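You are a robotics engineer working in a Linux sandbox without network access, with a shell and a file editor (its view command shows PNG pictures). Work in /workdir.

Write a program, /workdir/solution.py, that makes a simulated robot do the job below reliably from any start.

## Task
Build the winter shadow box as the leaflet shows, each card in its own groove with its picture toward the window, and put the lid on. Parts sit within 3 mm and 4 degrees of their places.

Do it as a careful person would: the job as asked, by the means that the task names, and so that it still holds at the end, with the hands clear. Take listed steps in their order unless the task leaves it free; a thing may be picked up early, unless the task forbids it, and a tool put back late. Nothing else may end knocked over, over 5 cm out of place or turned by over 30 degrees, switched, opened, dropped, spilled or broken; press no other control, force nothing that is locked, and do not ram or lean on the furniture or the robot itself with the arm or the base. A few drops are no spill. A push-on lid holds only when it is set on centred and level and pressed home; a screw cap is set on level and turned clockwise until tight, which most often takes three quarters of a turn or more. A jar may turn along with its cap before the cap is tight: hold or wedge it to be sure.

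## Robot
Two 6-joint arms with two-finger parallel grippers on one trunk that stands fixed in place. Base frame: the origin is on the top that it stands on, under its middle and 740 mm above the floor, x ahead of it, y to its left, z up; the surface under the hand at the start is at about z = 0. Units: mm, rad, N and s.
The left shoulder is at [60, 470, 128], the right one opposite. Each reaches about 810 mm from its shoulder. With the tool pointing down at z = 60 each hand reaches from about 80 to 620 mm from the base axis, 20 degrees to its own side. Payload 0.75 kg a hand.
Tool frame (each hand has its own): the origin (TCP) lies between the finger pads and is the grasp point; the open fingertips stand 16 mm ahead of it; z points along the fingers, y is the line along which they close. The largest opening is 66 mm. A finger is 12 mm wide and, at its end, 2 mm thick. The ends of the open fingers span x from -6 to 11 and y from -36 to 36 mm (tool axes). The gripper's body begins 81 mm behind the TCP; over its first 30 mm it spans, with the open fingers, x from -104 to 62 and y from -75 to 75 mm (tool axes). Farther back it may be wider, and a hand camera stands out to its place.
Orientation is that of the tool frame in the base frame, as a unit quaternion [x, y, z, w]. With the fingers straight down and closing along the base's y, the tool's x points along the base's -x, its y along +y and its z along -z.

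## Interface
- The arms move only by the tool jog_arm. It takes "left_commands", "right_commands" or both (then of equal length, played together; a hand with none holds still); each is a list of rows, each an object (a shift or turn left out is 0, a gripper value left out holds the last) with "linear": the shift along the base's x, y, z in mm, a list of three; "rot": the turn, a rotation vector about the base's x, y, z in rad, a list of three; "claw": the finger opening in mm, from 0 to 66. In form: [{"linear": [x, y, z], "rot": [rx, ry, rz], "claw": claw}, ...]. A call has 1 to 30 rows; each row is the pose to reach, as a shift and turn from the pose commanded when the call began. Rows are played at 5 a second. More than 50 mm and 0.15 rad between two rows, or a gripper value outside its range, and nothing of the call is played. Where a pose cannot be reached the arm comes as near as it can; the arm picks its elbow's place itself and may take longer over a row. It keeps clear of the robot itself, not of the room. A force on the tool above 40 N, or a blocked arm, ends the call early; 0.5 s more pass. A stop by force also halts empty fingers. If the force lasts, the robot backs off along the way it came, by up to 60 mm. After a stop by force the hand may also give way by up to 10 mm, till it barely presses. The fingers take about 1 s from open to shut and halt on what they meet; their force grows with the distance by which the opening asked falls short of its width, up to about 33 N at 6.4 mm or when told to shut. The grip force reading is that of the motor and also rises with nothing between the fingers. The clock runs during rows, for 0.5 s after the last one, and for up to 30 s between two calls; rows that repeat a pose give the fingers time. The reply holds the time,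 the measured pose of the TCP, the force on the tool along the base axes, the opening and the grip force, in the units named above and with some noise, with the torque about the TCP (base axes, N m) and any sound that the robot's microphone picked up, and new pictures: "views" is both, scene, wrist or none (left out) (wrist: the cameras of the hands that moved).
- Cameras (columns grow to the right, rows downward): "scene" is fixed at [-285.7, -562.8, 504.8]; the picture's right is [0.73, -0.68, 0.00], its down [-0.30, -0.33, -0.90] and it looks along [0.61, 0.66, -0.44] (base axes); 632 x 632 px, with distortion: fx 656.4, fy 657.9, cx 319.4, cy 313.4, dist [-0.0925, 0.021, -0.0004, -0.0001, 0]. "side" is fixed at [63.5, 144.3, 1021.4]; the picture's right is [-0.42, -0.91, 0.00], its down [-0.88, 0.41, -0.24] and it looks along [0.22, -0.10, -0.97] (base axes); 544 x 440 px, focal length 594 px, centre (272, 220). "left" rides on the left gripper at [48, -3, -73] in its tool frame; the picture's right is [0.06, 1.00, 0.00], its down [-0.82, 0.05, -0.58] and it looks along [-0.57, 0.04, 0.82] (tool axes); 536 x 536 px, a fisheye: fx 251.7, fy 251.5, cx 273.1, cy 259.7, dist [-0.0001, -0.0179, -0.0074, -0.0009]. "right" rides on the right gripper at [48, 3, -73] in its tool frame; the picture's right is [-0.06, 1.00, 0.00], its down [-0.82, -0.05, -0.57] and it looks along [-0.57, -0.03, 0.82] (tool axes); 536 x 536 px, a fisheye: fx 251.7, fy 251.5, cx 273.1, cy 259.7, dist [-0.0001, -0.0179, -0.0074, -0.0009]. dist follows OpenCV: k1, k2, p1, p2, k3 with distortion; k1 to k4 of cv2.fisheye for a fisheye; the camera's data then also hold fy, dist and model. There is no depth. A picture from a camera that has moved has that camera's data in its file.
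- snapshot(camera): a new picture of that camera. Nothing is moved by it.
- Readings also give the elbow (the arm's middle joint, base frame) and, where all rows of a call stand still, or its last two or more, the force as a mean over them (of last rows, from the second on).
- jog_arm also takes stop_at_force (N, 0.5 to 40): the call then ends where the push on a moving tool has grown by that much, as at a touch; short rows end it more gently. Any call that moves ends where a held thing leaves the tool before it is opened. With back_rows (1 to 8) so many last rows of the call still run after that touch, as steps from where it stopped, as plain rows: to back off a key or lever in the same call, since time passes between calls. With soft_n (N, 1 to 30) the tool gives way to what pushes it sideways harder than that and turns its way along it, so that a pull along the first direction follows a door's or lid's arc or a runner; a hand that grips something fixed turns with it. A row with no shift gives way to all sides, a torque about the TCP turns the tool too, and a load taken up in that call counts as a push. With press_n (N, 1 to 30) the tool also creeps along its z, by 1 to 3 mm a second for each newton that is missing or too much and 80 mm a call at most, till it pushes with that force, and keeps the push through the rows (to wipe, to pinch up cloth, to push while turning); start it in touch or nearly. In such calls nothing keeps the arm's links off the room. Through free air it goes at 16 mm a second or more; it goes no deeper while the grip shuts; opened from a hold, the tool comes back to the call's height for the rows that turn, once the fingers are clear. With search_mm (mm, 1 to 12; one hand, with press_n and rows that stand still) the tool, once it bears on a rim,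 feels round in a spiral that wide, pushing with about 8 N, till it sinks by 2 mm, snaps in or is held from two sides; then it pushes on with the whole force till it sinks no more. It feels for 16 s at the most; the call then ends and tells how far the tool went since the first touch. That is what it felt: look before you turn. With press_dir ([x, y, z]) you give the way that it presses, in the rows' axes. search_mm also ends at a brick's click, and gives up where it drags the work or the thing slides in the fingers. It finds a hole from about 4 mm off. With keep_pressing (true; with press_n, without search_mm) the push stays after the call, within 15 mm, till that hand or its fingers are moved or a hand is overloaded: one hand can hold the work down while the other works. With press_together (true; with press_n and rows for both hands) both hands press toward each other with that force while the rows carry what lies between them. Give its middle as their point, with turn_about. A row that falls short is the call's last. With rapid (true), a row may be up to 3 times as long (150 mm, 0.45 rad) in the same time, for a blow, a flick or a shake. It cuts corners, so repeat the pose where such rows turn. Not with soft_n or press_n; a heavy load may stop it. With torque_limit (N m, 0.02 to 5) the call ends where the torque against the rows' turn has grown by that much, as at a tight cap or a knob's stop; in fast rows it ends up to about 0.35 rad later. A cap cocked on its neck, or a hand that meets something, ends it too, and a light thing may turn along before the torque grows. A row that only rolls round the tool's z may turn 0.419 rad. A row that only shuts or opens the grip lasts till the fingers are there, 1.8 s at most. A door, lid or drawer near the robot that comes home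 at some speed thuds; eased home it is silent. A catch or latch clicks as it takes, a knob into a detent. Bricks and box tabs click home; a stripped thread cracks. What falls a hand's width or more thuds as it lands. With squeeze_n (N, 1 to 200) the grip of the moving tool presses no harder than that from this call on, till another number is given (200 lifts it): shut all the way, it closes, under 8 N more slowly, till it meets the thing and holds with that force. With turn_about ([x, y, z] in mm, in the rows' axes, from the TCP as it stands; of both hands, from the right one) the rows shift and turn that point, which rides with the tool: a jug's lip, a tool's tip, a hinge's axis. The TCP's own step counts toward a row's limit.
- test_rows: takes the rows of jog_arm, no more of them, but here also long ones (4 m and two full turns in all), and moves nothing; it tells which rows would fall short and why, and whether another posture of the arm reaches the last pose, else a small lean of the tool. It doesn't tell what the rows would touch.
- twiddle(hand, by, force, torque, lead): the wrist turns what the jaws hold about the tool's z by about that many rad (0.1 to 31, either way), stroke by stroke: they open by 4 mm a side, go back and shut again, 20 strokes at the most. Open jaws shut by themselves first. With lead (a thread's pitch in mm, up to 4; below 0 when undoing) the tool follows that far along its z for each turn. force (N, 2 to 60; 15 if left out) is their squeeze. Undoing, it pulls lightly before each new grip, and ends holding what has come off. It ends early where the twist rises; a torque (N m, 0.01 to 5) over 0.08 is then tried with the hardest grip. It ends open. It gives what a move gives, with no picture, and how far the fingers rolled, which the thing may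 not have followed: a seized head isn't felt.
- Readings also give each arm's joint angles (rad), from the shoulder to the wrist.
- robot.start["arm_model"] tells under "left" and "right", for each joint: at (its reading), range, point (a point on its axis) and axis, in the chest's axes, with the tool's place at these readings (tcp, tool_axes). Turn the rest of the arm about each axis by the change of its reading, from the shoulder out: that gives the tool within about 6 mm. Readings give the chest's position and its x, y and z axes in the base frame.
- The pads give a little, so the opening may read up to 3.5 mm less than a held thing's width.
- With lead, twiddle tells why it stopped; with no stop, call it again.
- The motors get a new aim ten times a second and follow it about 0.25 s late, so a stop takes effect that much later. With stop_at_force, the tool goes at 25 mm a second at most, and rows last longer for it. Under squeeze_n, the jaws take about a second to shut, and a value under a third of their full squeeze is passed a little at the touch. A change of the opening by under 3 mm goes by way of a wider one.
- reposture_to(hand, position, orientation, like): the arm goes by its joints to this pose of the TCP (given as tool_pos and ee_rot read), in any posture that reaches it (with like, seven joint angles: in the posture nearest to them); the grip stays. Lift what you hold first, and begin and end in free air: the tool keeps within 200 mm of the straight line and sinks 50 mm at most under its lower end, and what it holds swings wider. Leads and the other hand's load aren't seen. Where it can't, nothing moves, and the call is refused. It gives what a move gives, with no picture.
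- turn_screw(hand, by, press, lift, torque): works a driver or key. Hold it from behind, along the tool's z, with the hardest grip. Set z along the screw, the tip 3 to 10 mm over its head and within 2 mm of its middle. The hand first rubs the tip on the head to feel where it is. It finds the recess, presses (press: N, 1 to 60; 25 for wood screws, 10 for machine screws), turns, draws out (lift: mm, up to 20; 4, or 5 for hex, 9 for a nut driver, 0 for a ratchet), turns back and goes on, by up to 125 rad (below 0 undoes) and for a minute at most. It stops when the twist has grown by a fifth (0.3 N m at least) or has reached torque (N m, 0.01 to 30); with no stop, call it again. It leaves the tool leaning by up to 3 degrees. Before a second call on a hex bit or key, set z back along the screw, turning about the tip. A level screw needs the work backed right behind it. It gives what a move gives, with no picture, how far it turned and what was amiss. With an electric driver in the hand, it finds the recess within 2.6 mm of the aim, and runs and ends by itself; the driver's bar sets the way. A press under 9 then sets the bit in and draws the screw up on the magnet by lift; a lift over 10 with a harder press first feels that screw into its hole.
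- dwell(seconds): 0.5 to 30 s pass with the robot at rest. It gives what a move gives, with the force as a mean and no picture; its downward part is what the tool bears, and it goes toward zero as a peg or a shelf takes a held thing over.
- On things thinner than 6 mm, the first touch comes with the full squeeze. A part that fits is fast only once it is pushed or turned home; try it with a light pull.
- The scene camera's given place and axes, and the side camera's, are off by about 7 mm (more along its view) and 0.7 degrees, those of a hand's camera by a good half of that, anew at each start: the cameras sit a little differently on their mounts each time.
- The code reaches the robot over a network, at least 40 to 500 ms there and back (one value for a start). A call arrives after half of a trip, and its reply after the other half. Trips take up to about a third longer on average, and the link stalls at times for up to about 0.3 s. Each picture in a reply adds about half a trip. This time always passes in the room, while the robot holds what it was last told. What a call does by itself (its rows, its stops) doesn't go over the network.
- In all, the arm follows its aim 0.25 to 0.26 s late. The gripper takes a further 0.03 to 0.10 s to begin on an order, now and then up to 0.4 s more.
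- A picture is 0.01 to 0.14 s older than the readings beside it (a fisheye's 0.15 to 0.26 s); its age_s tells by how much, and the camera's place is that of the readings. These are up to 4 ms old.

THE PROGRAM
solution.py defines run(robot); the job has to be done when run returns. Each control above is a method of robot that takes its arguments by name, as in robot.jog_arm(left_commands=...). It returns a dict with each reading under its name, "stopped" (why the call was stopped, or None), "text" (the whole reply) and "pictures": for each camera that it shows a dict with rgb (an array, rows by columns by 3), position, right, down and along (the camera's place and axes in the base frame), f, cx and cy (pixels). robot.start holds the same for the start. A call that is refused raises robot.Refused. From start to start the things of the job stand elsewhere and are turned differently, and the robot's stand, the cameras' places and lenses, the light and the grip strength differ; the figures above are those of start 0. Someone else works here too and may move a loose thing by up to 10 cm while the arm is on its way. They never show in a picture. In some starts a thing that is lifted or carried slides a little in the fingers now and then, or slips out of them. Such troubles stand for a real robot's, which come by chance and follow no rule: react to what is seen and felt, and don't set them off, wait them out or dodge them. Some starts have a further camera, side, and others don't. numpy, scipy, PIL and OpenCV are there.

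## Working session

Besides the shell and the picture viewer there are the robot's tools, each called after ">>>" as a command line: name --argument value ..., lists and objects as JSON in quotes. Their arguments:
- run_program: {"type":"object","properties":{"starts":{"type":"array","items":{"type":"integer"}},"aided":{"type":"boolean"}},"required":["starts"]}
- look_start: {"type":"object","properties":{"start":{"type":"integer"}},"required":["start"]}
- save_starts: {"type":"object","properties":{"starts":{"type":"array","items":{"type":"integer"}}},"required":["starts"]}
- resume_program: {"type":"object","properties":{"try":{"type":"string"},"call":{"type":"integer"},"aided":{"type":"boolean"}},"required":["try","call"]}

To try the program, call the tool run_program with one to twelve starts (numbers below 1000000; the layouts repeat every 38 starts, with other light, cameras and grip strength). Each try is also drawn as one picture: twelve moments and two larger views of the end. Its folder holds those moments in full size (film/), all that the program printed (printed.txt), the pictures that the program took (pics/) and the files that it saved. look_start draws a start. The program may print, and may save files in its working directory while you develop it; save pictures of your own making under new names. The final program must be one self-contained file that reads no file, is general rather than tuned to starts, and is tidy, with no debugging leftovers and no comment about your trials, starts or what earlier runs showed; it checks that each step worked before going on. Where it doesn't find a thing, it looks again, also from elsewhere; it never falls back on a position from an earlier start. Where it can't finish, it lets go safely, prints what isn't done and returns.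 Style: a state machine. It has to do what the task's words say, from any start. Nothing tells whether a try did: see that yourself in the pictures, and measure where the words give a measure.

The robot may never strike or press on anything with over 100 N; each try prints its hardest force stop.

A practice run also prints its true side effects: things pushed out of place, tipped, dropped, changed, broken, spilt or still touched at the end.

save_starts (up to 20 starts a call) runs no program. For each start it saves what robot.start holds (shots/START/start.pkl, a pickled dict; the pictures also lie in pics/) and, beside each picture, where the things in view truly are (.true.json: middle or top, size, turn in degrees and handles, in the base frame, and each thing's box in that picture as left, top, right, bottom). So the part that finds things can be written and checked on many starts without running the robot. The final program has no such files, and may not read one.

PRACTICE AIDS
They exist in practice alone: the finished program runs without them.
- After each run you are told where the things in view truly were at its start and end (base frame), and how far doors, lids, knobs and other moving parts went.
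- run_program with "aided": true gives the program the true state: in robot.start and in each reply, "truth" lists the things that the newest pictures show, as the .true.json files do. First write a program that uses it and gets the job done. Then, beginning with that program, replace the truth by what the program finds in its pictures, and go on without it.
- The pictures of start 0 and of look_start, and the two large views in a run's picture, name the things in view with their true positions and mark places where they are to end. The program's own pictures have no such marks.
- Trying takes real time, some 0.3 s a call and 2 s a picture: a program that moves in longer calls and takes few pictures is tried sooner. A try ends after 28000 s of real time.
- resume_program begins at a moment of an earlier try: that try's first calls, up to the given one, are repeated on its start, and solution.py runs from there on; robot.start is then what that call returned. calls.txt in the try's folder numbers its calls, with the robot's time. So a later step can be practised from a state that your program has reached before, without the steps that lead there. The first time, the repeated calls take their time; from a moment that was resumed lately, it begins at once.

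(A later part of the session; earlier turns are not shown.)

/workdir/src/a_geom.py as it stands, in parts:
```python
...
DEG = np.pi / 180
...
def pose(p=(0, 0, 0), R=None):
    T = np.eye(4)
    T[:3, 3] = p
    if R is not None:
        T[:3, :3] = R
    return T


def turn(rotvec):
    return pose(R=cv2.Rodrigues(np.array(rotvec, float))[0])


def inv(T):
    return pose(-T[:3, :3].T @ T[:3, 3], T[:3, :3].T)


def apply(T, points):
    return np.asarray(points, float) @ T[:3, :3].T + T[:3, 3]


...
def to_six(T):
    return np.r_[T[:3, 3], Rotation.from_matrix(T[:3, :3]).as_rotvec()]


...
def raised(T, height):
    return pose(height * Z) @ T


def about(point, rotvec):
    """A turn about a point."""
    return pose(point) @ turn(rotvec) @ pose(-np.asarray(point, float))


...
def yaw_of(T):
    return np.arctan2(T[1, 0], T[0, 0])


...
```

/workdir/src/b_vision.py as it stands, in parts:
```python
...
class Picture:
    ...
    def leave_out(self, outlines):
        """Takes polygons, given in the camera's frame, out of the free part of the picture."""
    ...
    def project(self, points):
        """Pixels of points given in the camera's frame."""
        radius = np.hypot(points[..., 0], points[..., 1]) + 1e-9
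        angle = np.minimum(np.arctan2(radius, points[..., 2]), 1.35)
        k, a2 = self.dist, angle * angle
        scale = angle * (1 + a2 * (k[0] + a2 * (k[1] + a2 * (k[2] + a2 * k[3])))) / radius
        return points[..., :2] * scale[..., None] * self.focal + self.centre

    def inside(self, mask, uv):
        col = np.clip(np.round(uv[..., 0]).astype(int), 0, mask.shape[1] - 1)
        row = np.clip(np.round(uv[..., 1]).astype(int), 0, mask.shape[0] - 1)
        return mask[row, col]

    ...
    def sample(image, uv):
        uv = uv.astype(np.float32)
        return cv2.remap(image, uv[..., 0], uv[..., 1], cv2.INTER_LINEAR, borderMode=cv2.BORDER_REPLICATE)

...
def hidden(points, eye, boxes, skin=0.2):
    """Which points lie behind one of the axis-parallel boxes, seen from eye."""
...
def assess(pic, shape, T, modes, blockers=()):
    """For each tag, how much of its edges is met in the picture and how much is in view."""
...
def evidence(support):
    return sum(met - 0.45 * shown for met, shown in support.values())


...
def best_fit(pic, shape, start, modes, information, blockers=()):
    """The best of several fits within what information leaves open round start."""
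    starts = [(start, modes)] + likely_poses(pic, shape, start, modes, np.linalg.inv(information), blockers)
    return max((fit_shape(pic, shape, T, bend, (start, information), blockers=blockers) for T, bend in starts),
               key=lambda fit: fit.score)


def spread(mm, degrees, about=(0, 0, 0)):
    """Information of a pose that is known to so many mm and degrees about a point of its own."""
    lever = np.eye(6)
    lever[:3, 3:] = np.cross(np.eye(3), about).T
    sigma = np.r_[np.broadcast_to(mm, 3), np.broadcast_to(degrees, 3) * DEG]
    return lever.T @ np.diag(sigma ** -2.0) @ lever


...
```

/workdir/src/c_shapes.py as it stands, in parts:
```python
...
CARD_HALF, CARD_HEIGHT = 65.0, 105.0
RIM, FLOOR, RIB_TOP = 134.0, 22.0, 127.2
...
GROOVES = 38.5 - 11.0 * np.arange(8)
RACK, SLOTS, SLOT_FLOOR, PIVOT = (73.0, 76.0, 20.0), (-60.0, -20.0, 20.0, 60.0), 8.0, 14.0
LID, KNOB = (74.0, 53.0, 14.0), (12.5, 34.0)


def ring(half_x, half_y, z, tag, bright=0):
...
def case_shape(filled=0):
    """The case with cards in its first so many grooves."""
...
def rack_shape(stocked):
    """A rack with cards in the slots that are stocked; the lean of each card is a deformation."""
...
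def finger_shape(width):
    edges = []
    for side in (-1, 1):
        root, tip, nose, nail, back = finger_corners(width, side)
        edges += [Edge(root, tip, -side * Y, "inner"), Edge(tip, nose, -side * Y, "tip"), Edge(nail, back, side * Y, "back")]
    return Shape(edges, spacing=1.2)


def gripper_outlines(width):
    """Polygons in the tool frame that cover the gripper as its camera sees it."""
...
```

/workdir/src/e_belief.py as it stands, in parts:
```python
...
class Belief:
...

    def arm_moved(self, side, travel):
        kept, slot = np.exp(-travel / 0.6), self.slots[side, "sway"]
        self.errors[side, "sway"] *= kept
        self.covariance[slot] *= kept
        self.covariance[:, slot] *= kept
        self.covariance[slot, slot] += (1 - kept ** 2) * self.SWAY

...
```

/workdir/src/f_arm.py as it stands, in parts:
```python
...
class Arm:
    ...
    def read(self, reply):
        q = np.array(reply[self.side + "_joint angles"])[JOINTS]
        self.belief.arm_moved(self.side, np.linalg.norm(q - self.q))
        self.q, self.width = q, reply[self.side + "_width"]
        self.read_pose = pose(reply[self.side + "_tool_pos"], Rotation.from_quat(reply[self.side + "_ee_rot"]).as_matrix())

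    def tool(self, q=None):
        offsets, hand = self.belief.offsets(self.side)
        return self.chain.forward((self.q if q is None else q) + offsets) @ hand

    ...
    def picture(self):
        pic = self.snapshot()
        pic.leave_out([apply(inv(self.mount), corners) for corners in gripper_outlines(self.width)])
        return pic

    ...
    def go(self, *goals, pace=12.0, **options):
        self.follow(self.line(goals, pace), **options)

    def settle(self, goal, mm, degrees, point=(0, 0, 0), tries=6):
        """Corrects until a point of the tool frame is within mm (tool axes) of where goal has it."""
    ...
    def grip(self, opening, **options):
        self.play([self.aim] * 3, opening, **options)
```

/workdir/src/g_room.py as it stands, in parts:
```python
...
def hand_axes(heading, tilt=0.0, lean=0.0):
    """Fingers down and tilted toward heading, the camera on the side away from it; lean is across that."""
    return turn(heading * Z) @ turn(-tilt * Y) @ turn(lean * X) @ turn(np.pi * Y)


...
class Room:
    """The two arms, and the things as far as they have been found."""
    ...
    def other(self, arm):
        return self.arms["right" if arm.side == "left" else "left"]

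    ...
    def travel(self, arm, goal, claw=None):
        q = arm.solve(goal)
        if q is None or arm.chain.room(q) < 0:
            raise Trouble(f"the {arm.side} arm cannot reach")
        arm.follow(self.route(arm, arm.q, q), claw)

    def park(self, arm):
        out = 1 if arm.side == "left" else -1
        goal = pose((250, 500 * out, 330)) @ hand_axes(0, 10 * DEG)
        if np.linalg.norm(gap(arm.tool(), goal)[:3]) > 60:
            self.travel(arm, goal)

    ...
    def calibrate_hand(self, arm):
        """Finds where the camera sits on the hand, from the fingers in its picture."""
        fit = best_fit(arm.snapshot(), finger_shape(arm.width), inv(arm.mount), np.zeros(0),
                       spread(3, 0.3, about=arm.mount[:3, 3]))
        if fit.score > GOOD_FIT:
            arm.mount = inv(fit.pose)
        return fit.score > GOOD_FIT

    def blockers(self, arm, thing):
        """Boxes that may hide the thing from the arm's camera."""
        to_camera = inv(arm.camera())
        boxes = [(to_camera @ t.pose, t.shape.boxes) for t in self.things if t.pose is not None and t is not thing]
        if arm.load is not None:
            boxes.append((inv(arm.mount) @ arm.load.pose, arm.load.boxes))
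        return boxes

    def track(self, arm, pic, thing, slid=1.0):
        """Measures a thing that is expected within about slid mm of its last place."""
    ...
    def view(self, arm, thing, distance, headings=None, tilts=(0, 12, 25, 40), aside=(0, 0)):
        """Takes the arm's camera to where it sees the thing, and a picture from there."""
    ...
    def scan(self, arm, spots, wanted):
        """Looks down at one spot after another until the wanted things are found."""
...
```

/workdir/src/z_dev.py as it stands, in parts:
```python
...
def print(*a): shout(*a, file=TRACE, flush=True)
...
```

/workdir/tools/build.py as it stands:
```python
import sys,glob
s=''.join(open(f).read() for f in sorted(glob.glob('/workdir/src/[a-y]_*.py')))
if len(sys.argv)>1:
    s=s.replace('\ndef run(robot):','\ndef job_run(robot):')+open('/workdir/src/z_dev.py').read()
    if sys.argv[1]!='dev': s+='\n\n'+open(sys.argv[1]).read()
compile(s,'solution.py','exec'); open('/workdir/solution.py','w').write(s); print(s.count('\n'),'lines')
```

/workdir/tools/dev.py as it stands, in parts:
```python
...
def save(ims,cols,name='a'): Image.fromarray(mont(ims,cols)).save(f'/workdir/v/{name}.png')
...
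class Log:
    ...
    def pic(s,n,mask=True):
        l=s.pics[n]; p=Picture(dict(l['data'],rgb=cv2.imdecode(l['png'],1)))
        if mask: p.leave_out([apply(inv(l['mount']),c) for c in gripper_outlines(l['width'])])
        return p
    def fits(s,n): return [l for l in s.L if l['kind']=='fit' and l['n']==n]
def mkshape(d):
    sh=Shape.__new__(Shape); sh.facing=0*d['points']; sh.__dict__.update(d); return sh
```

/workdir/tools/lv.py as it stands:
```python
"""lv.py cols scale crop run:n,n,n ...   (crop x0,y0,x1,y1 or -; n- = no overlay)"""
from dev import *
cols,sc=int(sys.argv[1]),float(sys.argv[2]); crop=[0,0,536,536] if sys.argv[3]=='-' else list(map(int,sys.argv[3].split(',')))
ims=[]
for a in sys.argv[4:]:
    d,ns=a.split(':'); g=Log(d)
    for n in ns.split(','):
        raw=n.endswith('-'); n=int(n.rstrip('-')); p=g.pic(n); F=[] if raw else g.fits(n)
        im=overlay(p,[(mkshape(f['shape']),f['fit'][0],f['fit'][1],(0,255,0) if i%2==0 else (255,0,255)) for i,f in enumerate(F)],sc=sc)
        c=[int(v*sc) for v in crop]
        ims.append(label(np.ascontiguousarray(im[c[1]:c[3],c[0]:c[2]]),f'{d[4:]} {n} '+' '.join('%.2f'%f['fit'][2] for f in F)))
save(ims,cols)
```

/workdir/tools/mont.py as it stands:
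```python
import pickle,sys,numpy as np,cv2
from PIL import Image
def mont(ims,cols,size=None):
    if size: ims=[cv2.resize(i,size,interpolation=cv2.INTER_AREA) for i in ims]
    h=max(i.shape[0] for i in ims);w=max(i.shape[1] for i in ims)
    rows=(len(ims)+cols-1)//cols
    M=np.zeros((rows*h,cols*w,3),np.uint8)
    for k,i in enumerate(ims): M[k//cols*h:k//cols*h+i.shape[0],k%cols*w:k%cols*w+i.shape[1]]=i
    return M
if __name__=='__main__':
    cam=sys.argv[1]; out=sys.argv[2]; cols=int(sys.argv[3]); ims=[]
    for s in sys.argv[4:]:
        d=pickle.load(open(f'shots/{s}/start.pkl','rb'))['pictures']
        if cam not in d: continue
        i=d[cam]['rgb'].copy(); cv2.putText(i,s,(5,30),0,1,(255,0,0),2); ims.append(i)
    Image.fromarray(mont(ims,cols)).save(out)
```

```bash
cd /workdir; cat runs/008_start1/trace.txt; ls runs/008_start1 runs/008_start1/film; cat tools/g1.py; cat start0/pics/000_scene.true.json 2>/dev/null | head -50; ls shots | head -50 | tr '\n' ' '
```

```text
True
True
  pic2 l case 0.69 miss [ 2.73  1.95  3.07 -0.83  1.16  0.01] sur 0 at [294.1 112.9  -0.4] -9.0 
  pic3 l case 0.81 miss [ 1.88  0.61 -0.18  0.33  0.16  0.11] sur 2 at [297.3 113.3  -0.4] -7.9 
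  pic5 l rack 0.67 miss [-0.04  0.05  1.06 -0.02 -0.02 -0.  ] sur 0 at [175.9 285.9  -0.3] -80.1 [-0.5 -2.2 -1.6 -1.7]
  pic6 l rack 0.73 miss [ 0.31 -1.31  0.76  0.47  0.34 -0.03] sur 1 at [175.2 286.2  -0.3] -80.0 [-1.1  0.6 -1.2 -1.4]
  pic8 l rack 0.68 miss [ 0.52 -1.14  0.62  0.57  0.26 -0.  ] sur 1 at [233.8 -73.4  -0.4] 84.1 [-1.2  0.3 -2.  -4.4]
  pic9 l rack 0.76 miss [ 0.5  -1.03  0.25  0.52 -0.45 -0.02] sur 1 at [233.9 -73.1  -0.2] 84.2 [-1.3 -1.7 -1.2 -1.7]
  pic13 l case 0.76 miss [-0.61  0.97  0.   -0.4   0.08  0.02] sur 2 at [298.  115.   -0.7] -7.5 
  pic14 l case 0.72 miss [-0.46  0.4  -0.17  0.53 -0.   -0.06] sur 3 at [296.9 115.   -0.8] -7.8 
  pic15 l rack 0.70 miss [ 1.16  0.24 -0.1   0.65  0.11 -0.02] sur 2 at [175.7 286.4  -0.6] -80.0 [-1.8 -2.  -1.8 -1.8]
  pic16 l rack 0.67 miss [-2.69 -0.77 -2.62 -0.4  -0.34 -0.36] sur 3 at [232.8 -73.   -0.3] -96.0 [2.1 1.4 2.1 1.6]
  pic17 r lid 0.85 miss [-1.57 -1.09 -4.01  1.83 -2.64  0.04] sur 2 at [ 334.2 -268.7   -0.5] 90.3 
  pic18 r lid 0.85 miss [ 0.64 -1.4  -0.08  0.62 -0.33 -0.47] sur 1 at [ 339.3 -269.1   -0.5] 90.2 
0.6710088238571597
  pic22 r rack 0.67 miss [ 7.94  2.82  4.16 -0.62  0.14  0.02] sur 5 at [232.7 -73.2   0.1] -96.0 [4.5 0.9 1.2 0.7]
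('left', 'joints') [  3.71  -2.16   5.86 -31.9  -15.69  22.18]
('left', 'hand') [ 1.01 -0.44  1.32 -0.01 -0.09 -0.03]
('left', 'sway') [ 0. -0. -0.  0.  0.  0.]
('right', 'joints') [ 15.8   23.1  -18.62 -61.31   5.94  10.41]
('right', 'hand') [-0.69 -0.01 -0.24  0.13  0.09  0.01]
('right', 'sway') [-0.12  0.02  0.16  0.01 -0.01  0.01]
[ 38.63  -2.03  15.07 -22.25 -19.91  27.06] [ 2.  14.   4.   2.5  2.   3. ]
runs/008_start1:
calls.txt
film
film.png
log.pkl
pics
printed.txt
solution.py
trace.txt

runs/008_start1/film:
00_0s.png
01_15s.png
02_25s.png
03_36s.png
04_41s.png
05_53s.png
06_58s.png
07_79s.png
08_86s.png
09_100s.png
10_107s.png
11_119s.png
from dev import *
def grip(e,t,o,depth=9):
    t*=DEG
    R=np.array([[np.cos(t)*e,0,-np.sin(t)],[0,-e,0],[-np.sin(t)*e,0,-np.cos(t)]]).T
    return pose((e*o,0,105-depth),R)@pose((-2,0,-16))
st=shot(0); C={h:Chain(st['arm_model'][h],pose((0,0,128))) for h in('left','right')}
print(C['left'].span,np.linalg.det(grip(1,20,30)))
def room(h,T):
    q=C[h].inverse(T); return -1 if q is None else C[h].room(q)
def staged(h,card,G,e,z):
    return max(room(h,raised(card,z)@about((e*65,0,0),e*a*DEG*Y)@G) for a in(4,15,25))
ORDER='foil sky mountain forest village snowman tree arch'.split()
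OPT=[(0,32),(10,25),(20,20),(-10,50),(20,45),(30,45)]
def lay(s):
    return layout(s)
rng=np.random.default_rng(0)
for s in range(38):
    th=lay(s); W=tpose(th['shadow box case']); out=[]
    if len(sys.argv)>1: a=rng.uniform(0,6.28); W=pose((80*np.cos(a),80*np.sin(a),0))@W
    for k,n in enumerate(ORDER):
        c=th[n+' card']; A=raised(tpose(c),8); B=W@pose((0,GROOVES[k],22)); res=None
        put={};pick={}
        for t,o in OPT:
            for h in C:
                for e in(1,-1):
                    G=grip(e,t,o); key=(h,e,t,o)
                    put[key]=min(room(h,B@G),room(h,raised(B,120)@about((e*65,0,0),e*4*DEG*Y)@G),staged(h,B,G,e,135))
                    pick[key]=min(room(h,A@G),room(h,raised(A,35)@G),staged(h,A,G,e,145)) if put[key]>.1 else -1
        ok=[k_ for k_ in put if pick[k_]>.1]
        if ok: res='%s%+d/%d/%d'%(ok[0][0][0],*ok[0][1:])
        else:
            ok=[k_ for k_ in put if put[k_]>.1]; res='HO['+' '.join(sorted({'%s%+d'%(k_[0][0],k_[1]) for k_ in ok}))+']'
        out.append(res)
    print(s,' '.join(f'{o:11s}' for o in out))
0 1 10 11 12 13 14 15 16 17 18 19 2 20 21 22 23 24 25 26 27 28 29 3 30 31 32 33 34 35 36 37 4 5 6 7 8 9 
```

View /workdir/start0/pics/000_scene.png

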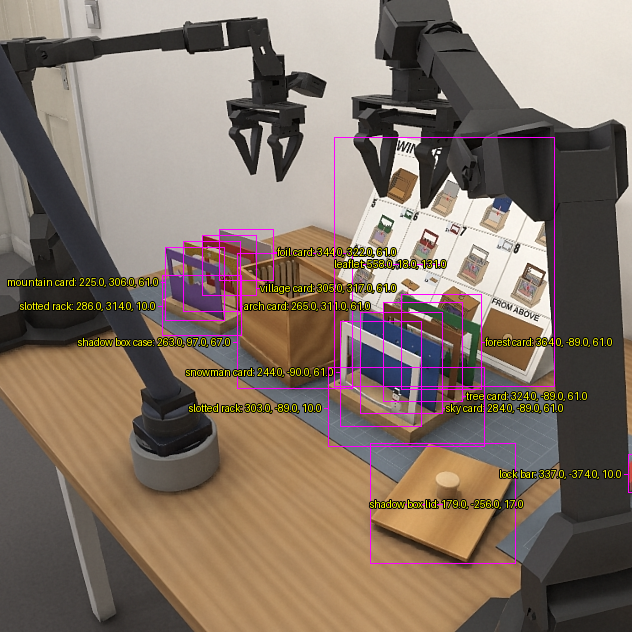

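```bash
cd /workdir; python3 - <<'E'
import re
p='src/c_shapes.py'; s=open(p).read()
s=s.replace("""np.array([(-16.4, 1.0, -55), (-2.3, 0.3, 16), (6.4, 0.3, 16), (6.4, 1.7, 16), (9.9, 21.6, -12)]) \\
        * [1, side, 1] + [0, side * width / 2, 0]""","""FINGER * [1, side, 1] + [0, side * width / 2, 0]""")
s=s.replace("LID, KNOB = (74.0, 53.0, 14.0), (12.5, 34.0)\n","LID, KNOB = (74.0, 53.0, 14.0), (12.5, 34.0)\nFINGER = np.array([(-27.8, 7.28, -55), (-2.1, 0.04, 16), (7.44, 0.04, 16), (7.44, 2.37, 16), (13.15, 14.26, -12)])\n")
open(p,'w').write(s)
E
cd tools; cat > c1.py <<'E'
from dev import *
ims=[]
for d,n in (('008_start1',11),('008_start3',11),('008_start24',20)):
    g=Log(d); l=g.pics[n]; p=g.pic(n,False)
    f=best_fit(p,finger_shape(l['width']),inv(l['mount']),np.zeros(0),spread(3,.3,about=l['mount'][:3,3]))
    print(l['width'],f.score,inv(f.pose)[:3,3],l['mount'][:3,3])
    p.leave_out([apply(f.pose,c) for c in gripper_outlines(l['width'])])
    im=p.rgb.copy(); im[~p.free,0]=np.minimum(im[~p.free,0].astype(int)+70,255); ims.append(im)
save(ims,3)
E
python3 c1.py
```

```text
15.0 0.8960995720239279 [ 45.99  -1.81 -81.05] [ 44.81  -1.49 -82.31]
66.0 0.8807738015604596 [ 46.32  -6.12 -73.37] [ 45.49  -4.72 -75.64]
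15.0 0.8019793039352566 [ 49.84   1.92 -77.52] [ 48.96   1.63 -79.26]
```

View /workdir/v/a.png

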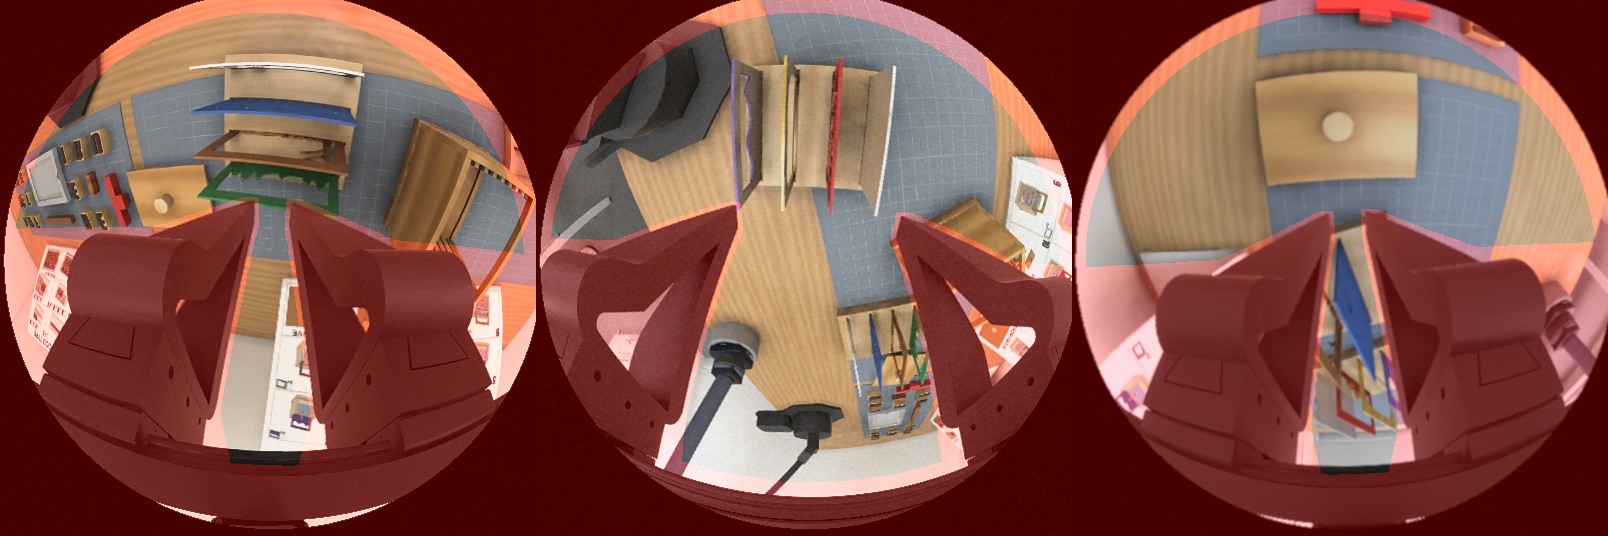

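```bash
cd /workdir/tools; python3 lv.py 3 1.5 90,0,440,260 008_start1:15-,16- 008_start3:15-,16- 008_start24:15-,16- ; grep -h rack ../runs/008_start24/trace.txt ../runs/008_start3/trace.txt | cut -c1-30
```

```text
  pic4 l rack 0.63 miss [-0.25
  pic5 l rack 0.65 miss [-1.12
  pic8 l rack 0.66 miss [ 0.9 
  pic9 l rack 0.67 miss [ 1.8 
  pic15 l rack 0.63 miss [ 0.2
  pic16 l rack 0.61 miss [-0.0
  pic22 r rack 0.60 miss [ 5.6
  pic4 l rack 0.64 miss [ 0.22
  pic5 l rack 0.74 miss [-3.49
  pic7 l rack 0.67 miss [-1.2 
  pic8 l rack 0.70 miss [-0.93
  pic14 l rack 0.68 miss [ 1.0
  pic15 l rack 0.69 miss [ 0.6
  pic21 r rack 0.57 miss [-7.0
```

View /workdir/v/a.png

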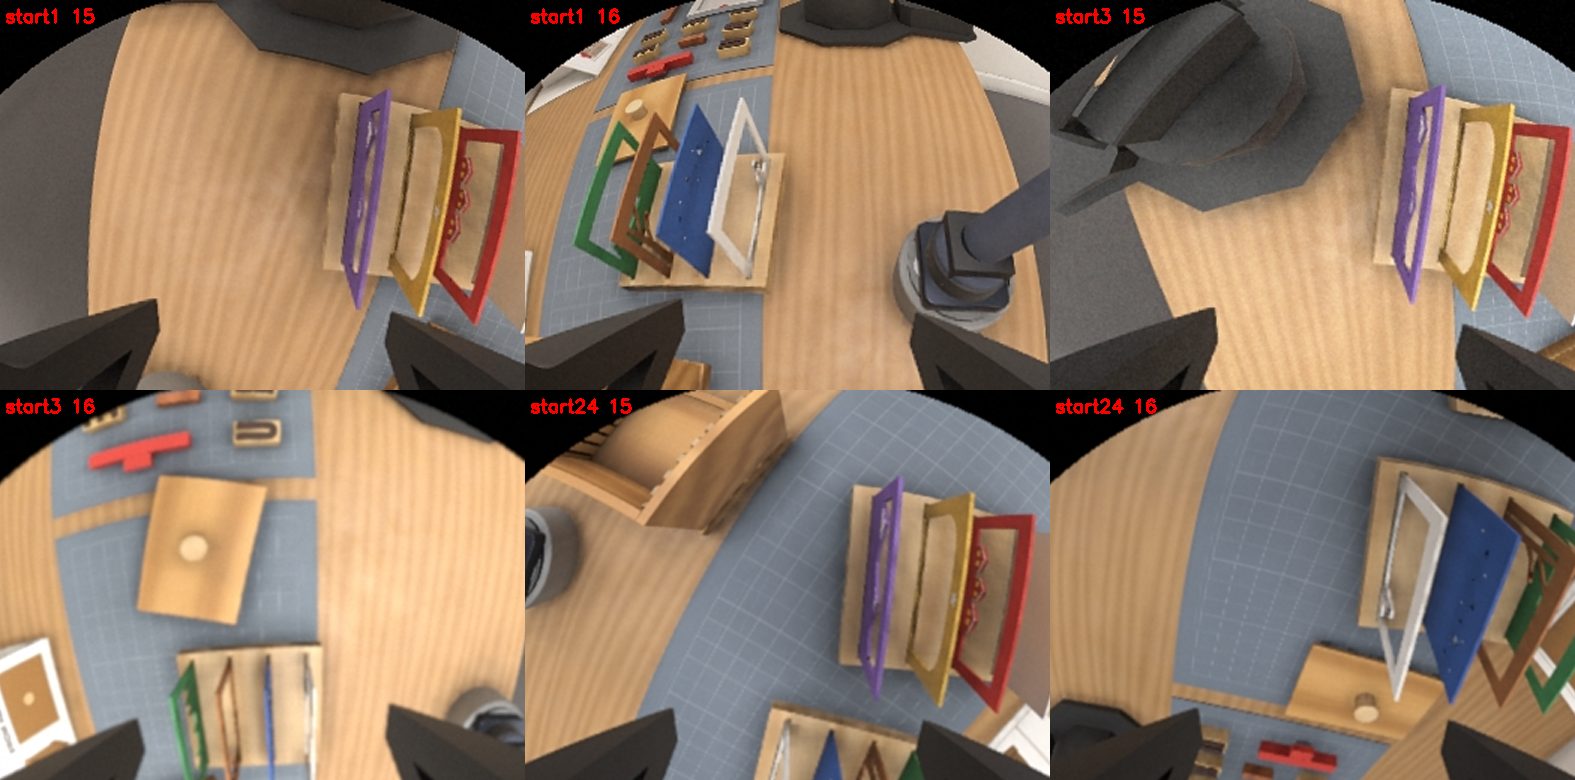

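```bash
cd /workdir/tools; cat > c2.py <<'E'
from dev import *
def tones(pic,shape,T,modes,side=-1):
    eye=inv(T)[:3,3]
    def tone(points):
        points=points[~hidden(points,eye,shape.boxes)]
        uv=pic.project(apply(T,points)); uv=uv[pic.inside(pic.free,uv)]
        if len(uv)<6: return np.full(3,np.nan)
        return np.median(pic.sample(pic.log,uv[None])[0],0)
    xs=np.linspace(-55,55,23)
    wood=tone(np.array([(x,y,20.) for x in xs for y in(-70,-40,0,40)]))
    return wood,[tone(np.array([(x,y+side+l*.95,108.) for x in xs]))-wood for y,l in zip(SLOTS,modes)]
for d,ns in (('008_start1',(15,16)),('008_start3',(14,15)),('008_start24',(15,16))):
    g=Log(d)
    for n in ns:
        f=g.fits(n)[0]; w,t=tones(g.pic(n),mkshape(f['shape']),f['fit'][0],f['fit'][1])
        print(d,n,w,*[np.r_[c.mean(),c[0]-c[1],c[2]-c[1]] for c in t], inv(f['fit'][0])[:3,3].round())
E
python3 c2.py
```

```text
008_start1 15 [5.13 4.93 4.7 ] [-0.11  0.07  0.59] [-0.09  0.07 -0.41] [-0.42  0.68  0.12] [0.15 0.   0.03] [ -26. -107.  317.]
008_start1 16 [5.46 5.27 5.  ] [nan nan nan] [nan nan nan] [nan nan nan] [nan nan nan] [-166. -160.  323.]
008_start3 14 [5.47 5.32 5.08] [nan nan nan] [nan nan nan] [nan nan nan] [nan nan nan] [  23. -119.  312.]
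008_start3 15 [5.29 5.13 4.91] [-0.15  0.07  0.64] [-0.16  0.07 -0.45] [-0.45  0.69  0.14] [ 0.1  -0.01  0.06] [ -27. -115.  316.]
008_start24 15 [5.04 4.86 4.66] [-0.04  0.05  0.6 ] [-0.05  0.06 -0.37] [-0.37  0.67  0.13] [0.15 0.02 0.06] [ -19. -105.  314.]
008_start24 16 [5.28 5.12 4.85] [nan nan nan] [nan nan nan] [nan nan nan] [nan nan nan] [-117. -117.  282.]
```

```bash
cd /workdir; python3 - <<'E'
p='src/e_belief.py'; s=open(p).read()
s=s.replace('''    def arm_moved(self''','''    def turn_round(self, thing):
        """Swaps the front and the back of a thing that looks nearly alike from both."""
        signs = np.ones(len(self.covariance))
        signs[self.slots[thing]] = (-1, -1, 1, -1, -1, 1)
        self.covariance *= np.outer(signs, signs)
        thing.pose, thing.modes = thing.pose @ turn(np.pi * Z), -thing.modes[::-1]

    def arm_moved(self''')
open(p,'w').write(s)
E
cat > src/h_cards.py <<'E'


# ------------------------------------------------------------------ cards and grips

Grip = namedtuple("Grip", "end tilt offset depth", defaults=(9.0,))
GRIPS = [Grip(end, tilt, offset) for tilt, offset in ((0, 32), (10, 25), (20, 20), (-10, 50), (20, 45), (30, 45))
         for end in (1, -1)]


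def grip_pose(grip):
    """The tool in the card's frame: its camera at one end of the card, its body tilted toward that end."""
    axes = hand_axes(np.pi if grip.end > 0 else 0, grip.tilt * DEG)
    return pose((grip.end * grip.offset, 0, CARD_HEIGHT - grip.depth)) @ axes @ pose((-2.7, 0, -16))


def dipped(card, end, degrees):
    """A card's pose, turned in its plane about the lower corner at one end so that the other corner rises."""
    return card @ about((end * CARD_HALF, 0, 0), end * degrees * DEG * Y)


class Load:
    """What a hand holds, and its pose in the tool frame."""

    def __init__(self, T, boxes):
        self.pose, self.boxes = T, np.array(boxes, float).reshape(-1, 2, 3)
        low, high = self.boxes[0]
        self.outline = np.array(np.meshgrid(*(np.linspace(a, b, int((b - a) / 40) + 2) for a, b in zip(low, high)))).reshape(3, -1).T


CARD_BOX = ((-CARD_HALF, -1, 0), (CARD_HALF, 1, CARD_HEIGHT))
E
cat > exp/pick.py <<'E'
def survey(room):
    L, R = room.arms['left'], room.arms['right']
    for a in (L, R): print(room.calibrate_hand(a))
    room.park(R)
    room.scan(L, [(280, 180), (280, 360), (280, 0), (170, 200), (400, 200), (170, 0), (400, 0)], [room.case, *room.racks])
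    y = yaw_of(room.case.pose); votes = 0
    for s in (1, -1):
        pic = room.view(L, room.case, 200, [y, y + np.pi], aside=(0, 110 * s))
        f = room.track(L, pic, room.case)
        if f: votes += evidence(f.support) - evidence(assess(pic, room.case.shape, f.pose @ turn(np.pi * Z), f.modes, room.blockers(L, room.case)))
    print('votes', votes)
    if votes < 0: room.belief.turn_round(room.case)
    for r in room.racks:
        if np.sin(yaw_of(r.pose)) > 0: room.belief.turn_round(r)
        y = yaw_of(r.pose)
        room.track(L, room.view(L, r, 170, [y, y + np.pi], aside=(0, -125)), r)
    room.park(L)
    room.scan(R, [(280, -190), (280, -60), (170, -200), (400, -200)], [room.lid])
    room.park(R)
    room.racks.sort(key=lambda r: -r.pose[1, 3])
    for r in room.racks: r.stocked = [True] * 4

def staging(arm, card, grip):
    for a in (4, 15, 25):
        T = dipped(card, grip.end, a) @ grip_pose(grip)
        if arm.room(T) > 0.1: return T

def miss(arm, goal, point=(0, 0, 0)):
    return to_six(inv(goal @ pose(point)) @ arm.tool() @ pose(point)) * [1, 1, 1, 57, 57, 57]

def experiment(robot):
    room = Room(robot); survey(room); case = room.case
    places = dict(zip('mountain arch village foil snowman sky tree forest'.split(), [(r, k) for r in room.racks for k in range(4)]))
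    for n, name in enumerate('foil sky mountain forest village snowman tree arch'.split()):
        rack, k = places[name]
        slot = lambda: rack.pose @ pose((0, SLOTS[k], SLOT_FLOOR))
        seat = lambda: case.pose @ pose((0, GROOVES[n], FLOOR))
        plans = [(arm, g) for g in GRIPS for arm in room.arms.values()
                 if min(arm.room(T @ grip_pose(g)) for T in (slot(), raised(slot(), 35), seat(), dipped(raised(seat(), 120), g.end, 4))) > 0.1
                 and staging(arm, raised(slot(), 145), g) is not None and staging(arm, raised(seat(), 135), g) is not None]
        if not plans: print(name, 'no plan'); continue
        arm, g = plans[0]; G = grip_pose(g); e = g.end
        print(name, arm.side, g)
        room.park(room.other(arm))
        room.travel(arm, raised(slot(), 35) @ G, claw=18)
        print(' hover', miss(arm, raised(slot(), 35) @ G))
        room.track(arm, arm.picture(), rack)
        arm.go(raised(slot(), 18) @ G)
        print(' low', miss(arm, raised(slot(), 18) @ G))
        room.track(arm, arm.picture(), rack)
        goal = slot() @ pose((0, 0.5 * rack.modes[k], 0)) @ G
        arm.go(goal, pace=6); print(' at', miss(arm, goal))
        print(' ', arm.settle(goal, (2, 1, 1.2), (1, 1, 1)), miss(arm, goal))
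        arm.grip(0); print(' width', arm.width, miss(arm, goal))
        arm.load = Load(inv(arm.tool()) @ slot(), CARD_BOX)
        rack.stocked[k] = False; rack.shape = rack_shape(rack.stocked)
        arm.picture()
        T = arm.tool()
        arm.go(raised(T, 20), pace=5, learn=False)
        arm.load.pose = inv(G)
        arm.go(staging(arm, raised(slot(), 145), g))
        arm.picture()
        room.travel(arm, staging(arm, raised(seat(), 135), g))
        over = lambda h, inside=2.5, a=4: dipped(seat() @ pose((-e * inside, 0, h)), e, a) @ G
        arm.go(over(125)); room.track(arm, arm.picture(), case)
        corner = apply(inv(G), (e * 65, 0, 0))
        for i in range(3):
            arm.go(over(118), pace=4); print(' over', miss(arm, over(118), corner))
        room.track(arm, arm.picture(), case)
        arm.go(over(118), pace=4); print(' over', miss(arm, over(118), corner))
        arm.go(over(109), over(101, -0.5), over(75, 0, 2), over(47, 0, 1), over(14, 0, 0), pace=4, learn=False); print(' in', miss(arm, over(14, 0, 0), corner))
        arm.picture()
        arm.grip(4); arm.load = None
        arm.go(raised(arm.tool(), 40), pace=6)
        case.shape = case_shape(n + 1)
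        room.track(arm, arm.picture(), case)
E
python3 tools/build.py exp/pick.py
```

```text
1161 lines
```

>>> run_program --starts '[1,3]' --aided true

```text
start 1: the program ran to its end; ended at 464 s after 211 calls; force stops 0; side effects: none; picture: runs/009_start1/film.png
truly, at the start (base frame, mm): shadow box case middle [293.0, 112.0, 67.0], turned 172.0 degrees; foil card middle [232.0, 294.0, 61.0], turned -80.0 degrees; sky card middle [210.0, -74.0, 61.0], turned -96.0 degrees; mountain card middle [113.0, 273.0, 61.0], turned -80.0 degrees; forest card middle [289.0, -82.0, 61.0], turned -96.0 degrees; village card middle [192.0, 287.0, 61.0], turned -80.0 degrees; snowman card middle [170.0, -70.0, 61.0], turned -96.0 degrees; tree card middle [250.0, -78.0, 61.0], turned -96.0 degrees; arch card middle [153.0, 280.0, 61.0], turned -80.0 degrees; shadow box lid middle [338.0, -264.0, 17.0], turned 90.0 degrees; slotted rack middle [228.0, -76.0, 10.0], turned -96.0 degrees; leaflet middle [565.0, 126.0, 131.0], turned -86.0 degrees; slotted rack middle [174.0, 284.0, 10.0], turned -80.0 degrees; lock bar middle [337.0, -374.0, 10.0], turned -90.0 degrees; letter u block middle [222.0, -381.0, 12.0], turned -93.0 degrees; letter e block middle [376.0, -442.0, 12.0], turned -87.0 degrees
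truly, at the end (base frame, mm): shadow box case middle [294.0, 116.0, 67.0], turned 175.0 degrees; foil card middle [290.0, 78.0, 75.0], turned 175.0 degrees; sky card middle [291.0, 89.0, 75.0], turned 175.0 degrees; mountain card middle [292.0, 100.0, 75.0], turned 175.0 degrees; forest card middle [288.0, -82.0, 61.0], turned -96.0 degrees; village card middle [294.0, 122.0, 75.0], turned 175.0 degrees; snowman card middle [295.0, 133.0, 75.0], turned 175.0 degrees; tree card middle [296.0, 144.0, 75.0], turned 175.0 degrees; arch card middle [298.0, 155.0, 75.0], turned 175.0 degrees; shadow box lid middle [338.0, -264.0, 17.0], turned 90.0 degrees; slotted rack middle [174.0, 284.0, 10.0], turned -80.0 degrees; slotted rack middle [228.0, -76.0, 10.0], turned -96.0 degrees; leaflet middle [565.0, 126.0, 131.0], turned -86.0 degrees; letter i block middle [220.0, -504.0, 12.0], turned -90.0 degrees; letter e block middle [301.0, -500.0, 12.0], turned -92.0 degrees; letter r block middle [222.0, -443.0, 12.0], turned -97.0 degrees
cpu 17 pics 72 moves 130

start 3: the program ran to its end; ended at 216 s after 103 calls; force stops 1, the hardest at 40 N; side effects: sb mountain is still touched; picture: runs/009_start3/film.png
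truly, at the start (base frame, mm): shadow box case middle [399.0, 145.0, 67.0], turned 21.0 degrees; foil card middle [294.0, 331.0, 61.0], turned -105.0 degrees; sky card middle [272.0, -26.0, 61.0], turned -90.0 degrees; mountain card middle [178.0, 362.0, 61.0], turned -105.0 degrees; forest card middle [352.0, -26.0, 61.0], turned -90.0 degrees; village card middle [255.0, 341.0, 61.0], turned -105.0 degrees; snowman card middle [232.0, -27.0, 61.0], turned -90.0 degrees; tree card middle [312.0, -26.0, 61.0], turned -90.0 degrees; arch card middle [216.0, 351.0, 61.0], turned -105.0 degrees; shadow box lid middle [335.0, -210.0, 17.0], turned -105.0 degrees; slotted rack middle [291.0, -26.0, 10.0], turned -90.0 degrees; slotted rack middle [237.0, 346.0, 10.0], turned -105.0 degrees; letter u block middle [272.0, -331.0, 12.0], turned -93.0 degrees; leaflet middle [626.0, 70.0, 131.0], turned -90.0 degrees; lock bar middle [387.0, -324.0, 10.0], turned -90.0 degrees; letter r block middle [272.0, -393.0, 12.0], turned -97.0 degrees
truly, at the end (base frame, mm): shadow box case middle [402.0, 150.0, 70.0], turned 24.0 degrees; foil card middle [388.0, 186.0, 77.0], turned 24.0 degrees; sky card middle [392.0, 176.0, 77.0], turned 24.0 degrees; mountain card middle [398.0, 164.0, 165.0], turned 25.0 degrees; forest card middle [352.0, -26.0, 61.0], turned -90.0 degrees; village card middle [256.0, 341.0, 61.0], turned -105.0 degrees; snowman card middle [232.0, -27.0, 61.0], turned -90.0 degrees; tree card middle [312.0, -26.0, 61.0], turned -90.0 degrees; arch card middle [219.0, 351.0, 61.0], turned -105.0 degrees; shadow box lid middle [335.0, -210.0, 17.0], turned -105.0 degrees; leaflet middle [626.0, 70.0, 131.0], turned -90.0 degrees; slotted rack middle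 [291.0, -26.0, 10.0], turned -90.0 degrees; letter i block middle [270.0, -454.0, 12.0], turned -90.0 degrees; slotted rack middle [237.0, 346.0, 10.0], turned -105.0 degrees; letter r block middle [272.0, -393.0, 12.0], turned -97.0 degrees; letter e block middle [352.0, -450.0, 12.0], turned -92.0 degrees
topped in row 21 (left hand): the force on the tool passed its limit at 40 N (the readings are from after the stop); the commanded pose is now the measured one

cpu 11 pics 37 moves 62
```

```bash
cd /workdir; sed -n 14,75p runs/009_start1/trace.txt | cut -c1-150; echo; sed -n 14,60p runs/009_start3/trace.txt | cut -c1-150; cd tools; python3 lv.py 6 1.0 130,0,400,536 009_start1:16,18-,19-,21,22-,23,24,26-,27-,29,30-,31
```

```text
  pic14 r lid 0.86 miss [-1.68 -1.09 -6.03  1.82 -2.82  0.05] sur 2 at [ 335.6 -271.    -0.6] 90.0 
  pic15 r lid 0.85 miss [ 1.39 -0.09 -0.7   0.31 -0.28 -0.33] sur 1 at [ 339.7 -269.    -0.6] 90.0 
foil left Grip(end=1, tilt=0, offset=32, depth=9.0)
 hover [-1.18  5.9   0.85  1.8  -1.94  1.09]
  pic16 l rack 0.72 miss [-0.21  0.62  0.   -0.09  0.16 -0.1 ] sur 1 at [174.7 284.9  -0.1] -80.5 [-0.3 -2.9 -2.1 -3. ]
 low [ 1.04  1.16 -0.61  0.17 -0.37  0.08]
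  pic17 l rack 0.77 miss [ 0.04  0.75  0.28 -0.45 -0.09  0.14] sur 2 at [174.9 284.9  -0.1] -80.4 [-2.8 -3.2 -2.7 -0.7]
 at [-0.15  0.14 -1.31  0.    0.28 -0.15]
  True [ 0.1  -0.14  0.04  0.14 -0.    0.13]
 width 1.2 [-0.43  0.19  0.6   0.08 -0.1   0.13]
  pic20 l case 0.73 miss [-0.02 -0.11  0.5  -0.29 -0.18 -0.04] sur 2 at [294.3 113.1  -1.1] 171.9 
 over [ 0.37 -1.13 -1.09  0.12  0.07 -0.29]
 over [-0.72 -0.47  1.1  -0.01 -0.12  0.1 ]
 over [ 0.83 -1.47  0.92  0.18  0.16  0.14]
  pic21 l case 0.71 miss [-0.64  0.1   0.46  0.05  0.04 -0.03] sur 3 at [294.7 113.1  -1.1] 172.0 
 over [ 0.52 -0.17  0.36 -0.05 -0.12  0.18]
 in [ 1.02  0.86 -2.57  0.26  0.11  0.4 ]
  pic23 l case 0.66 miss [ 0.15  0.09  0.25 -0.08 -0.09 -0.19] sur 1 at [294.5 113.1  -1.1] 171.9 
sky left Grip(end=-1, tilt=0, offset=32, depth=9.0)
 hover [ 1.04 -1.29 -1.94  1.2  -0.04  0.18]
  pic24 l rack 0.72 miss [ 0.47  0.22  0.09 -0.15  0.24 -0.14] sur 1 at [229.4 -74.8   0.1] -96.1 [ 2.6  1.8 -0.3 -0.3]
 low [ 1.52  1.52  0.85  0.46  0.39 -0.43]
  pic25 l rack 0.72 miss [-0.39  0.43 -0.74 -0.14  0.19 -0.01] sur 4 at [229.4 -74.5  -0. ] -96.1 [ 2.8  1.8 -0.4 -0.4]
 at [ 0.28 -1.05  3.82 -0.07  0.55  0.34]
  True [ 0.24  0.03  0.61 -0.09  0.07 -0.05]
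 width 1.2 [-0.45 -0.55 -0.52  0.05 -0.17  0.29]
  pic28 l case 0.76 miss [-0.03  0.17  0.13 -0.04  0.1  -0.18] sur 1 at [294.8 113.2  -1. ] 171.9 
 over [-0.52 -1.   -0.1  -0.09  0.1   0.14]
 over [ 0.51 -0.81 -2.85 -0.26  0.42 -0.15]
 over [ 0.68 -0.76  0.82  0.24 -0.05  0.13]
  pic29 l case 0.75 miss [ 0.48 -0.16  0.65 -0.02  0.03 -0.14] sur 3 at [294.8 113.1  -1. ] 171.9 
 over [-0.37  0.    0.57 -0.03  0.04 -0.03]
 in [ 0.31 -1.99 -7.11 -0.79  0.56 -0.22]
  pic31 l case 0.73 miss [-0.18 -0.63  0.63  0.04 -0.08  0.49] sur 7 at [295.3 113.6  -0.9] 172.0 
mountain left Grip(end=-1, tilt=0, offset=32, depth=9.0)
 hover [ 1.3  -1.23 -3.14  0.69 -3.52 -0.37]
  pic32 l rack 0.68 miss [-0.07 -0.32 -0.01  0.03  0.15  0.11] sur 1 at [175.5 285.1  -0.1] -80.2 [-0.3 -4.4  0.6  0. ]
 low [ 0.74 -0.95  2.03 -0.06  0.6   0.17]
  pic33 l rack 0.72 miss [-0.08  0.55  0.03 -0.02  0.19  0.09] sur 3 at [175.8 285.2   0. ] -80.2 [-3.2 -4.8  0.   0. ]
 at [ 0.73  0.26  1.69 -0.04  0.43 -0.02]
  True [ 0.05  0.49 -0.39 -0.03 -0.42  0.05]
 width 1.2 [ 0.1   0.48  0.65  0.01 -0.08  0.05]
  pic36 l case 0.78 miss [ 0.38 -0.7   0.32  0.01  0.02  0.32] sur 3 at [296.  114.   -0.9] 172.2 
 over [ 0.09  0.86  0.55 -0.08 -0.09 -0.04]
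 over [ 0.76  0.25  0.5  -0.09 -0.09 -0.04]
 over [ 0.39  0.07  0.16 -0.09 -0.09  0.25]
  pic37 l case 0.77 miss [-0.15  0.61 -0.23  0.08  0.03  0.15] sur 3 at [295.7 113.8  -0.9] 172.2 
 over [ 0.42 -1.85 -1.47  0.29  0.51  0.33]
 in [  0.65  -2.16 -10.3   -0.97   0.86  -0.28]
  pic39 l case 0.77 miss [-0.24 -1.36  0.02 -0.07 -0.04  0.65] sur 14 at [297.  114.9  -0.8] 172.5 
forest no plan
village left Grip(end=1, tilt=0, offset=32, depth=9.0)
 hover [-3.01 -0.24 -2.3   2.16  1.29 -0.18]
  pic40 l rack 0.80 miss [-0.23 -0.63  1.    0.25 -0.37  0.04] sur 4 at [176.6 285.6   0.3] -79.9 [ 0.  -3.7  1.2  0. ]
 low [-1.54  0.77  1.17 -0.2  -0.19  0.14]
  pic41 l rack 0.76 miss [-0.63 -0.85 -0.47  0.1   0.07  0.01] sur 6 at [176.3 285.6   0.4] -80.0 [ 0.  -3.8  1.   0. ]
 at [-0.41  0.61  1.13 -0.33 -0.12 -0.01]
  True [-0.41  0.61  1.13 -0.33 -0.12 -0.01]
 width 1.2 [-0.58  0.28  1.64 -0.28 -0.27  0.03]
  pic44 l case 0.79 miss [-0.26 -1.47  0.64  0.03  0.02  0.63] sur 9 at [297.7 115.6  -0.8] 172.6 
 over [ 1.14 -0.12 -0.13 -0.09  0.26  0.13]
 over [-0.8   0.74  1.29 -0.28 -0.1  -0.01]

  pic13 r lid 0.83 miss [ 1.74  1.02  1.18 -1.71  2.93  0.04] sur 2 at [ 338.9 -207.6   -0.5] 74.4 
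  pic14 r lid 0.83 miss [ 1.96 -0.45 -2.29 -0.19  0.23 -0.08] sur 3 at [ 338.1 -207.3   -0.5] 75.7 
foil left Grip(end=1, tilt=0, offset=32, depth=9.0)
 hover [ 0.09  2.2  -1.68  0.79 -1.8   0.55]
  pic15 l rack 0.70 miss [-0.28  0.96  0.13 -0.27  0.04 -0.02] sur 0 at [229.5 341.9   0.1] -105.6 [-2.4 -2.9 -2.1 -0.2]
 low [-0.37 -0.13  0.41 -0.01 -0.05 -0.26]
  pic16 l rack 0.72 miss [ 0.11  0.13  0.05 -0.2  -0.06  0.08] sur 1 at [229.5 341.9   0.2] -105.6 [-2.3 -2.8 -2.2 -2.3]
 at [-0.7   0.16 -1.66  0.12 -0.07 -0.19]
  True [-0.06 -0.38  0.    0.13  0.05 -0.23]
 width 1.3 [ 0.04  0.35  0.55 -0.02  0.11  0.13]
  pic19 l case 0.72 miss [ 0.01  0.29  1.04  0.03 -0.1  -0.  ] sur 2 at [389.7 139.1  -1. ] 20.7 
 over [ 0.49  0.48  0.15  0.28 -0.12 -0.05]
 over [-0.73 -0.58  0.25  0.29 -0.13 -0.  ]
 over [-1.41  1.08 -0.19 -0.07 -0.17  0.57]
  pic20 l case 0.71 miss [-0.53 -0.14 -0.05  0.07 -0.01 -0.07] sur 2 at [389.6 139.   -1.1] 20.6 
 over [-0.88 -0.23  0.35 -0.02 -0.21 -0.34]
 in [ 0.23 -3.44 -1.66 -0.42  0.39 -0.37]
  pic22 l case 0.60 miss [ 1.91  2.95  0.79 -0.01 -0.12  2.66] sur 10 at [390.7 143.   -0.9] 23.3 
sky left Grip(end=-1, tilt=0, offset=32, depth=9.0)
 hover [-1.54 -0.92 -3.63  0.25 -1.36  0.07]
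  pic23 l rack 0.81 miss [ 0.43  1.08 -0.3  -0.3   0.04 -0.01] sur 1 at [280.9 -30.6  -0.5] -90.1 [ 4.8  1.7  2.3 -0.5]
 low [ 0.82  1.64 -4.1  -0.44 -0.34 -0.01]
  pic24 l rack 0.78 miss [-0.45  0.69 -0.18 -0.34  0.04  0.03] sur 2 at [280.8 -30.3  -0.5] -90.1 [ 4.6  1.5  2.  -0.8]
 at [ 0.28 -1.77 -0.93 -0.08 -0.38 -0.02]
  True [ 0.67  0.27 -1.07 -0.07  0.36  0.17]
 width 1.3 [-0.13  0.18 -1.53  0.01  0.27 -0.01]
  pic27 l case 0.80 miss [0.55 0.14 0.08 0.06 0.   0.23] sur 1 at [390.7 142.8  -0.9] 23.3 
 over [-0.8   0.05 -0.27  0.06 -0.11 -0.04]
 over [-0.6   0.56  0.3  -0.05 -0.08 -0.03]
 over [-0.49 -1.11  0.29  0.25 -0.06 -0.02]
  pic28 l case 0.79 miss [ 0.42  0.8  -0.24  0.04 -0.01  0.08] sur 7 at [390.9 143.2  -0.9] 23.4 
 over [-0.24 -1.62  0.14  0.31 -0.04  0.03]
 in [-0.49  0.03 -4.61  0.38 -0.24 -0.18]
  pic30 l case 0.74 miss [-0.52  0.07 -0.13 -0.    0.05 -0.1 ] sur 1 at [390.7 143.1  -0.9] 23.4 
mountain left Grip(end=1, tilt=0, offset=32, depth=9.0)
 hover [ 0.9   1.54 -7.92  0.56  0.17 -0.26]
  pic31 l rack 0.74 miss [-0.47 -0.69 -0.36 -0.09 -0.17 -0.22] sur 3 at [229.7 342.4   0.2] -105.7 [ 0.5 -3.  -1.7  0. ]
 low [ 0.16  0.71  0.84 -0.56 -0.6   0.21]
  pic32 l rack 0.77 miss [ 0.06  0.23 -0.56 -0.12 -0.   -0.09] sur 1 at [229.8 342.4   0.2] -105.7 [ 0.5 -3.3 -2.   0. ]
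 at [-0.19 -0.41  0.21 -0.06 -0.08 -0.03]
  True [-0.19 -0.41  0.21 -0.06 -0.08 -0.03]
 width 1.3 [-0.19 -0.41  0.21 -0.06 -0.08 -0.03]
  pic35 l case 0.76 miss [-0.14 -0.09 -0.02  0.12 -0.07  0.07] sur 0 at [390.6 143.1  -0.9] 23.3 
 over [ 0.09 -0.62 -0.71 -0.17  0.21  0.08]
 over [-1.45 -0.5  -1.47 -0.1   0.19  0.09]
 over [-1.66  1.99  3.1   0.17 -0.39  0.13]
  pic36 l case 0.75 miss [-0.23  0.47  0.15  0.08 -0.   -0.02] sur 1 at [390.6 143.2  -0.9] 23.3 
```

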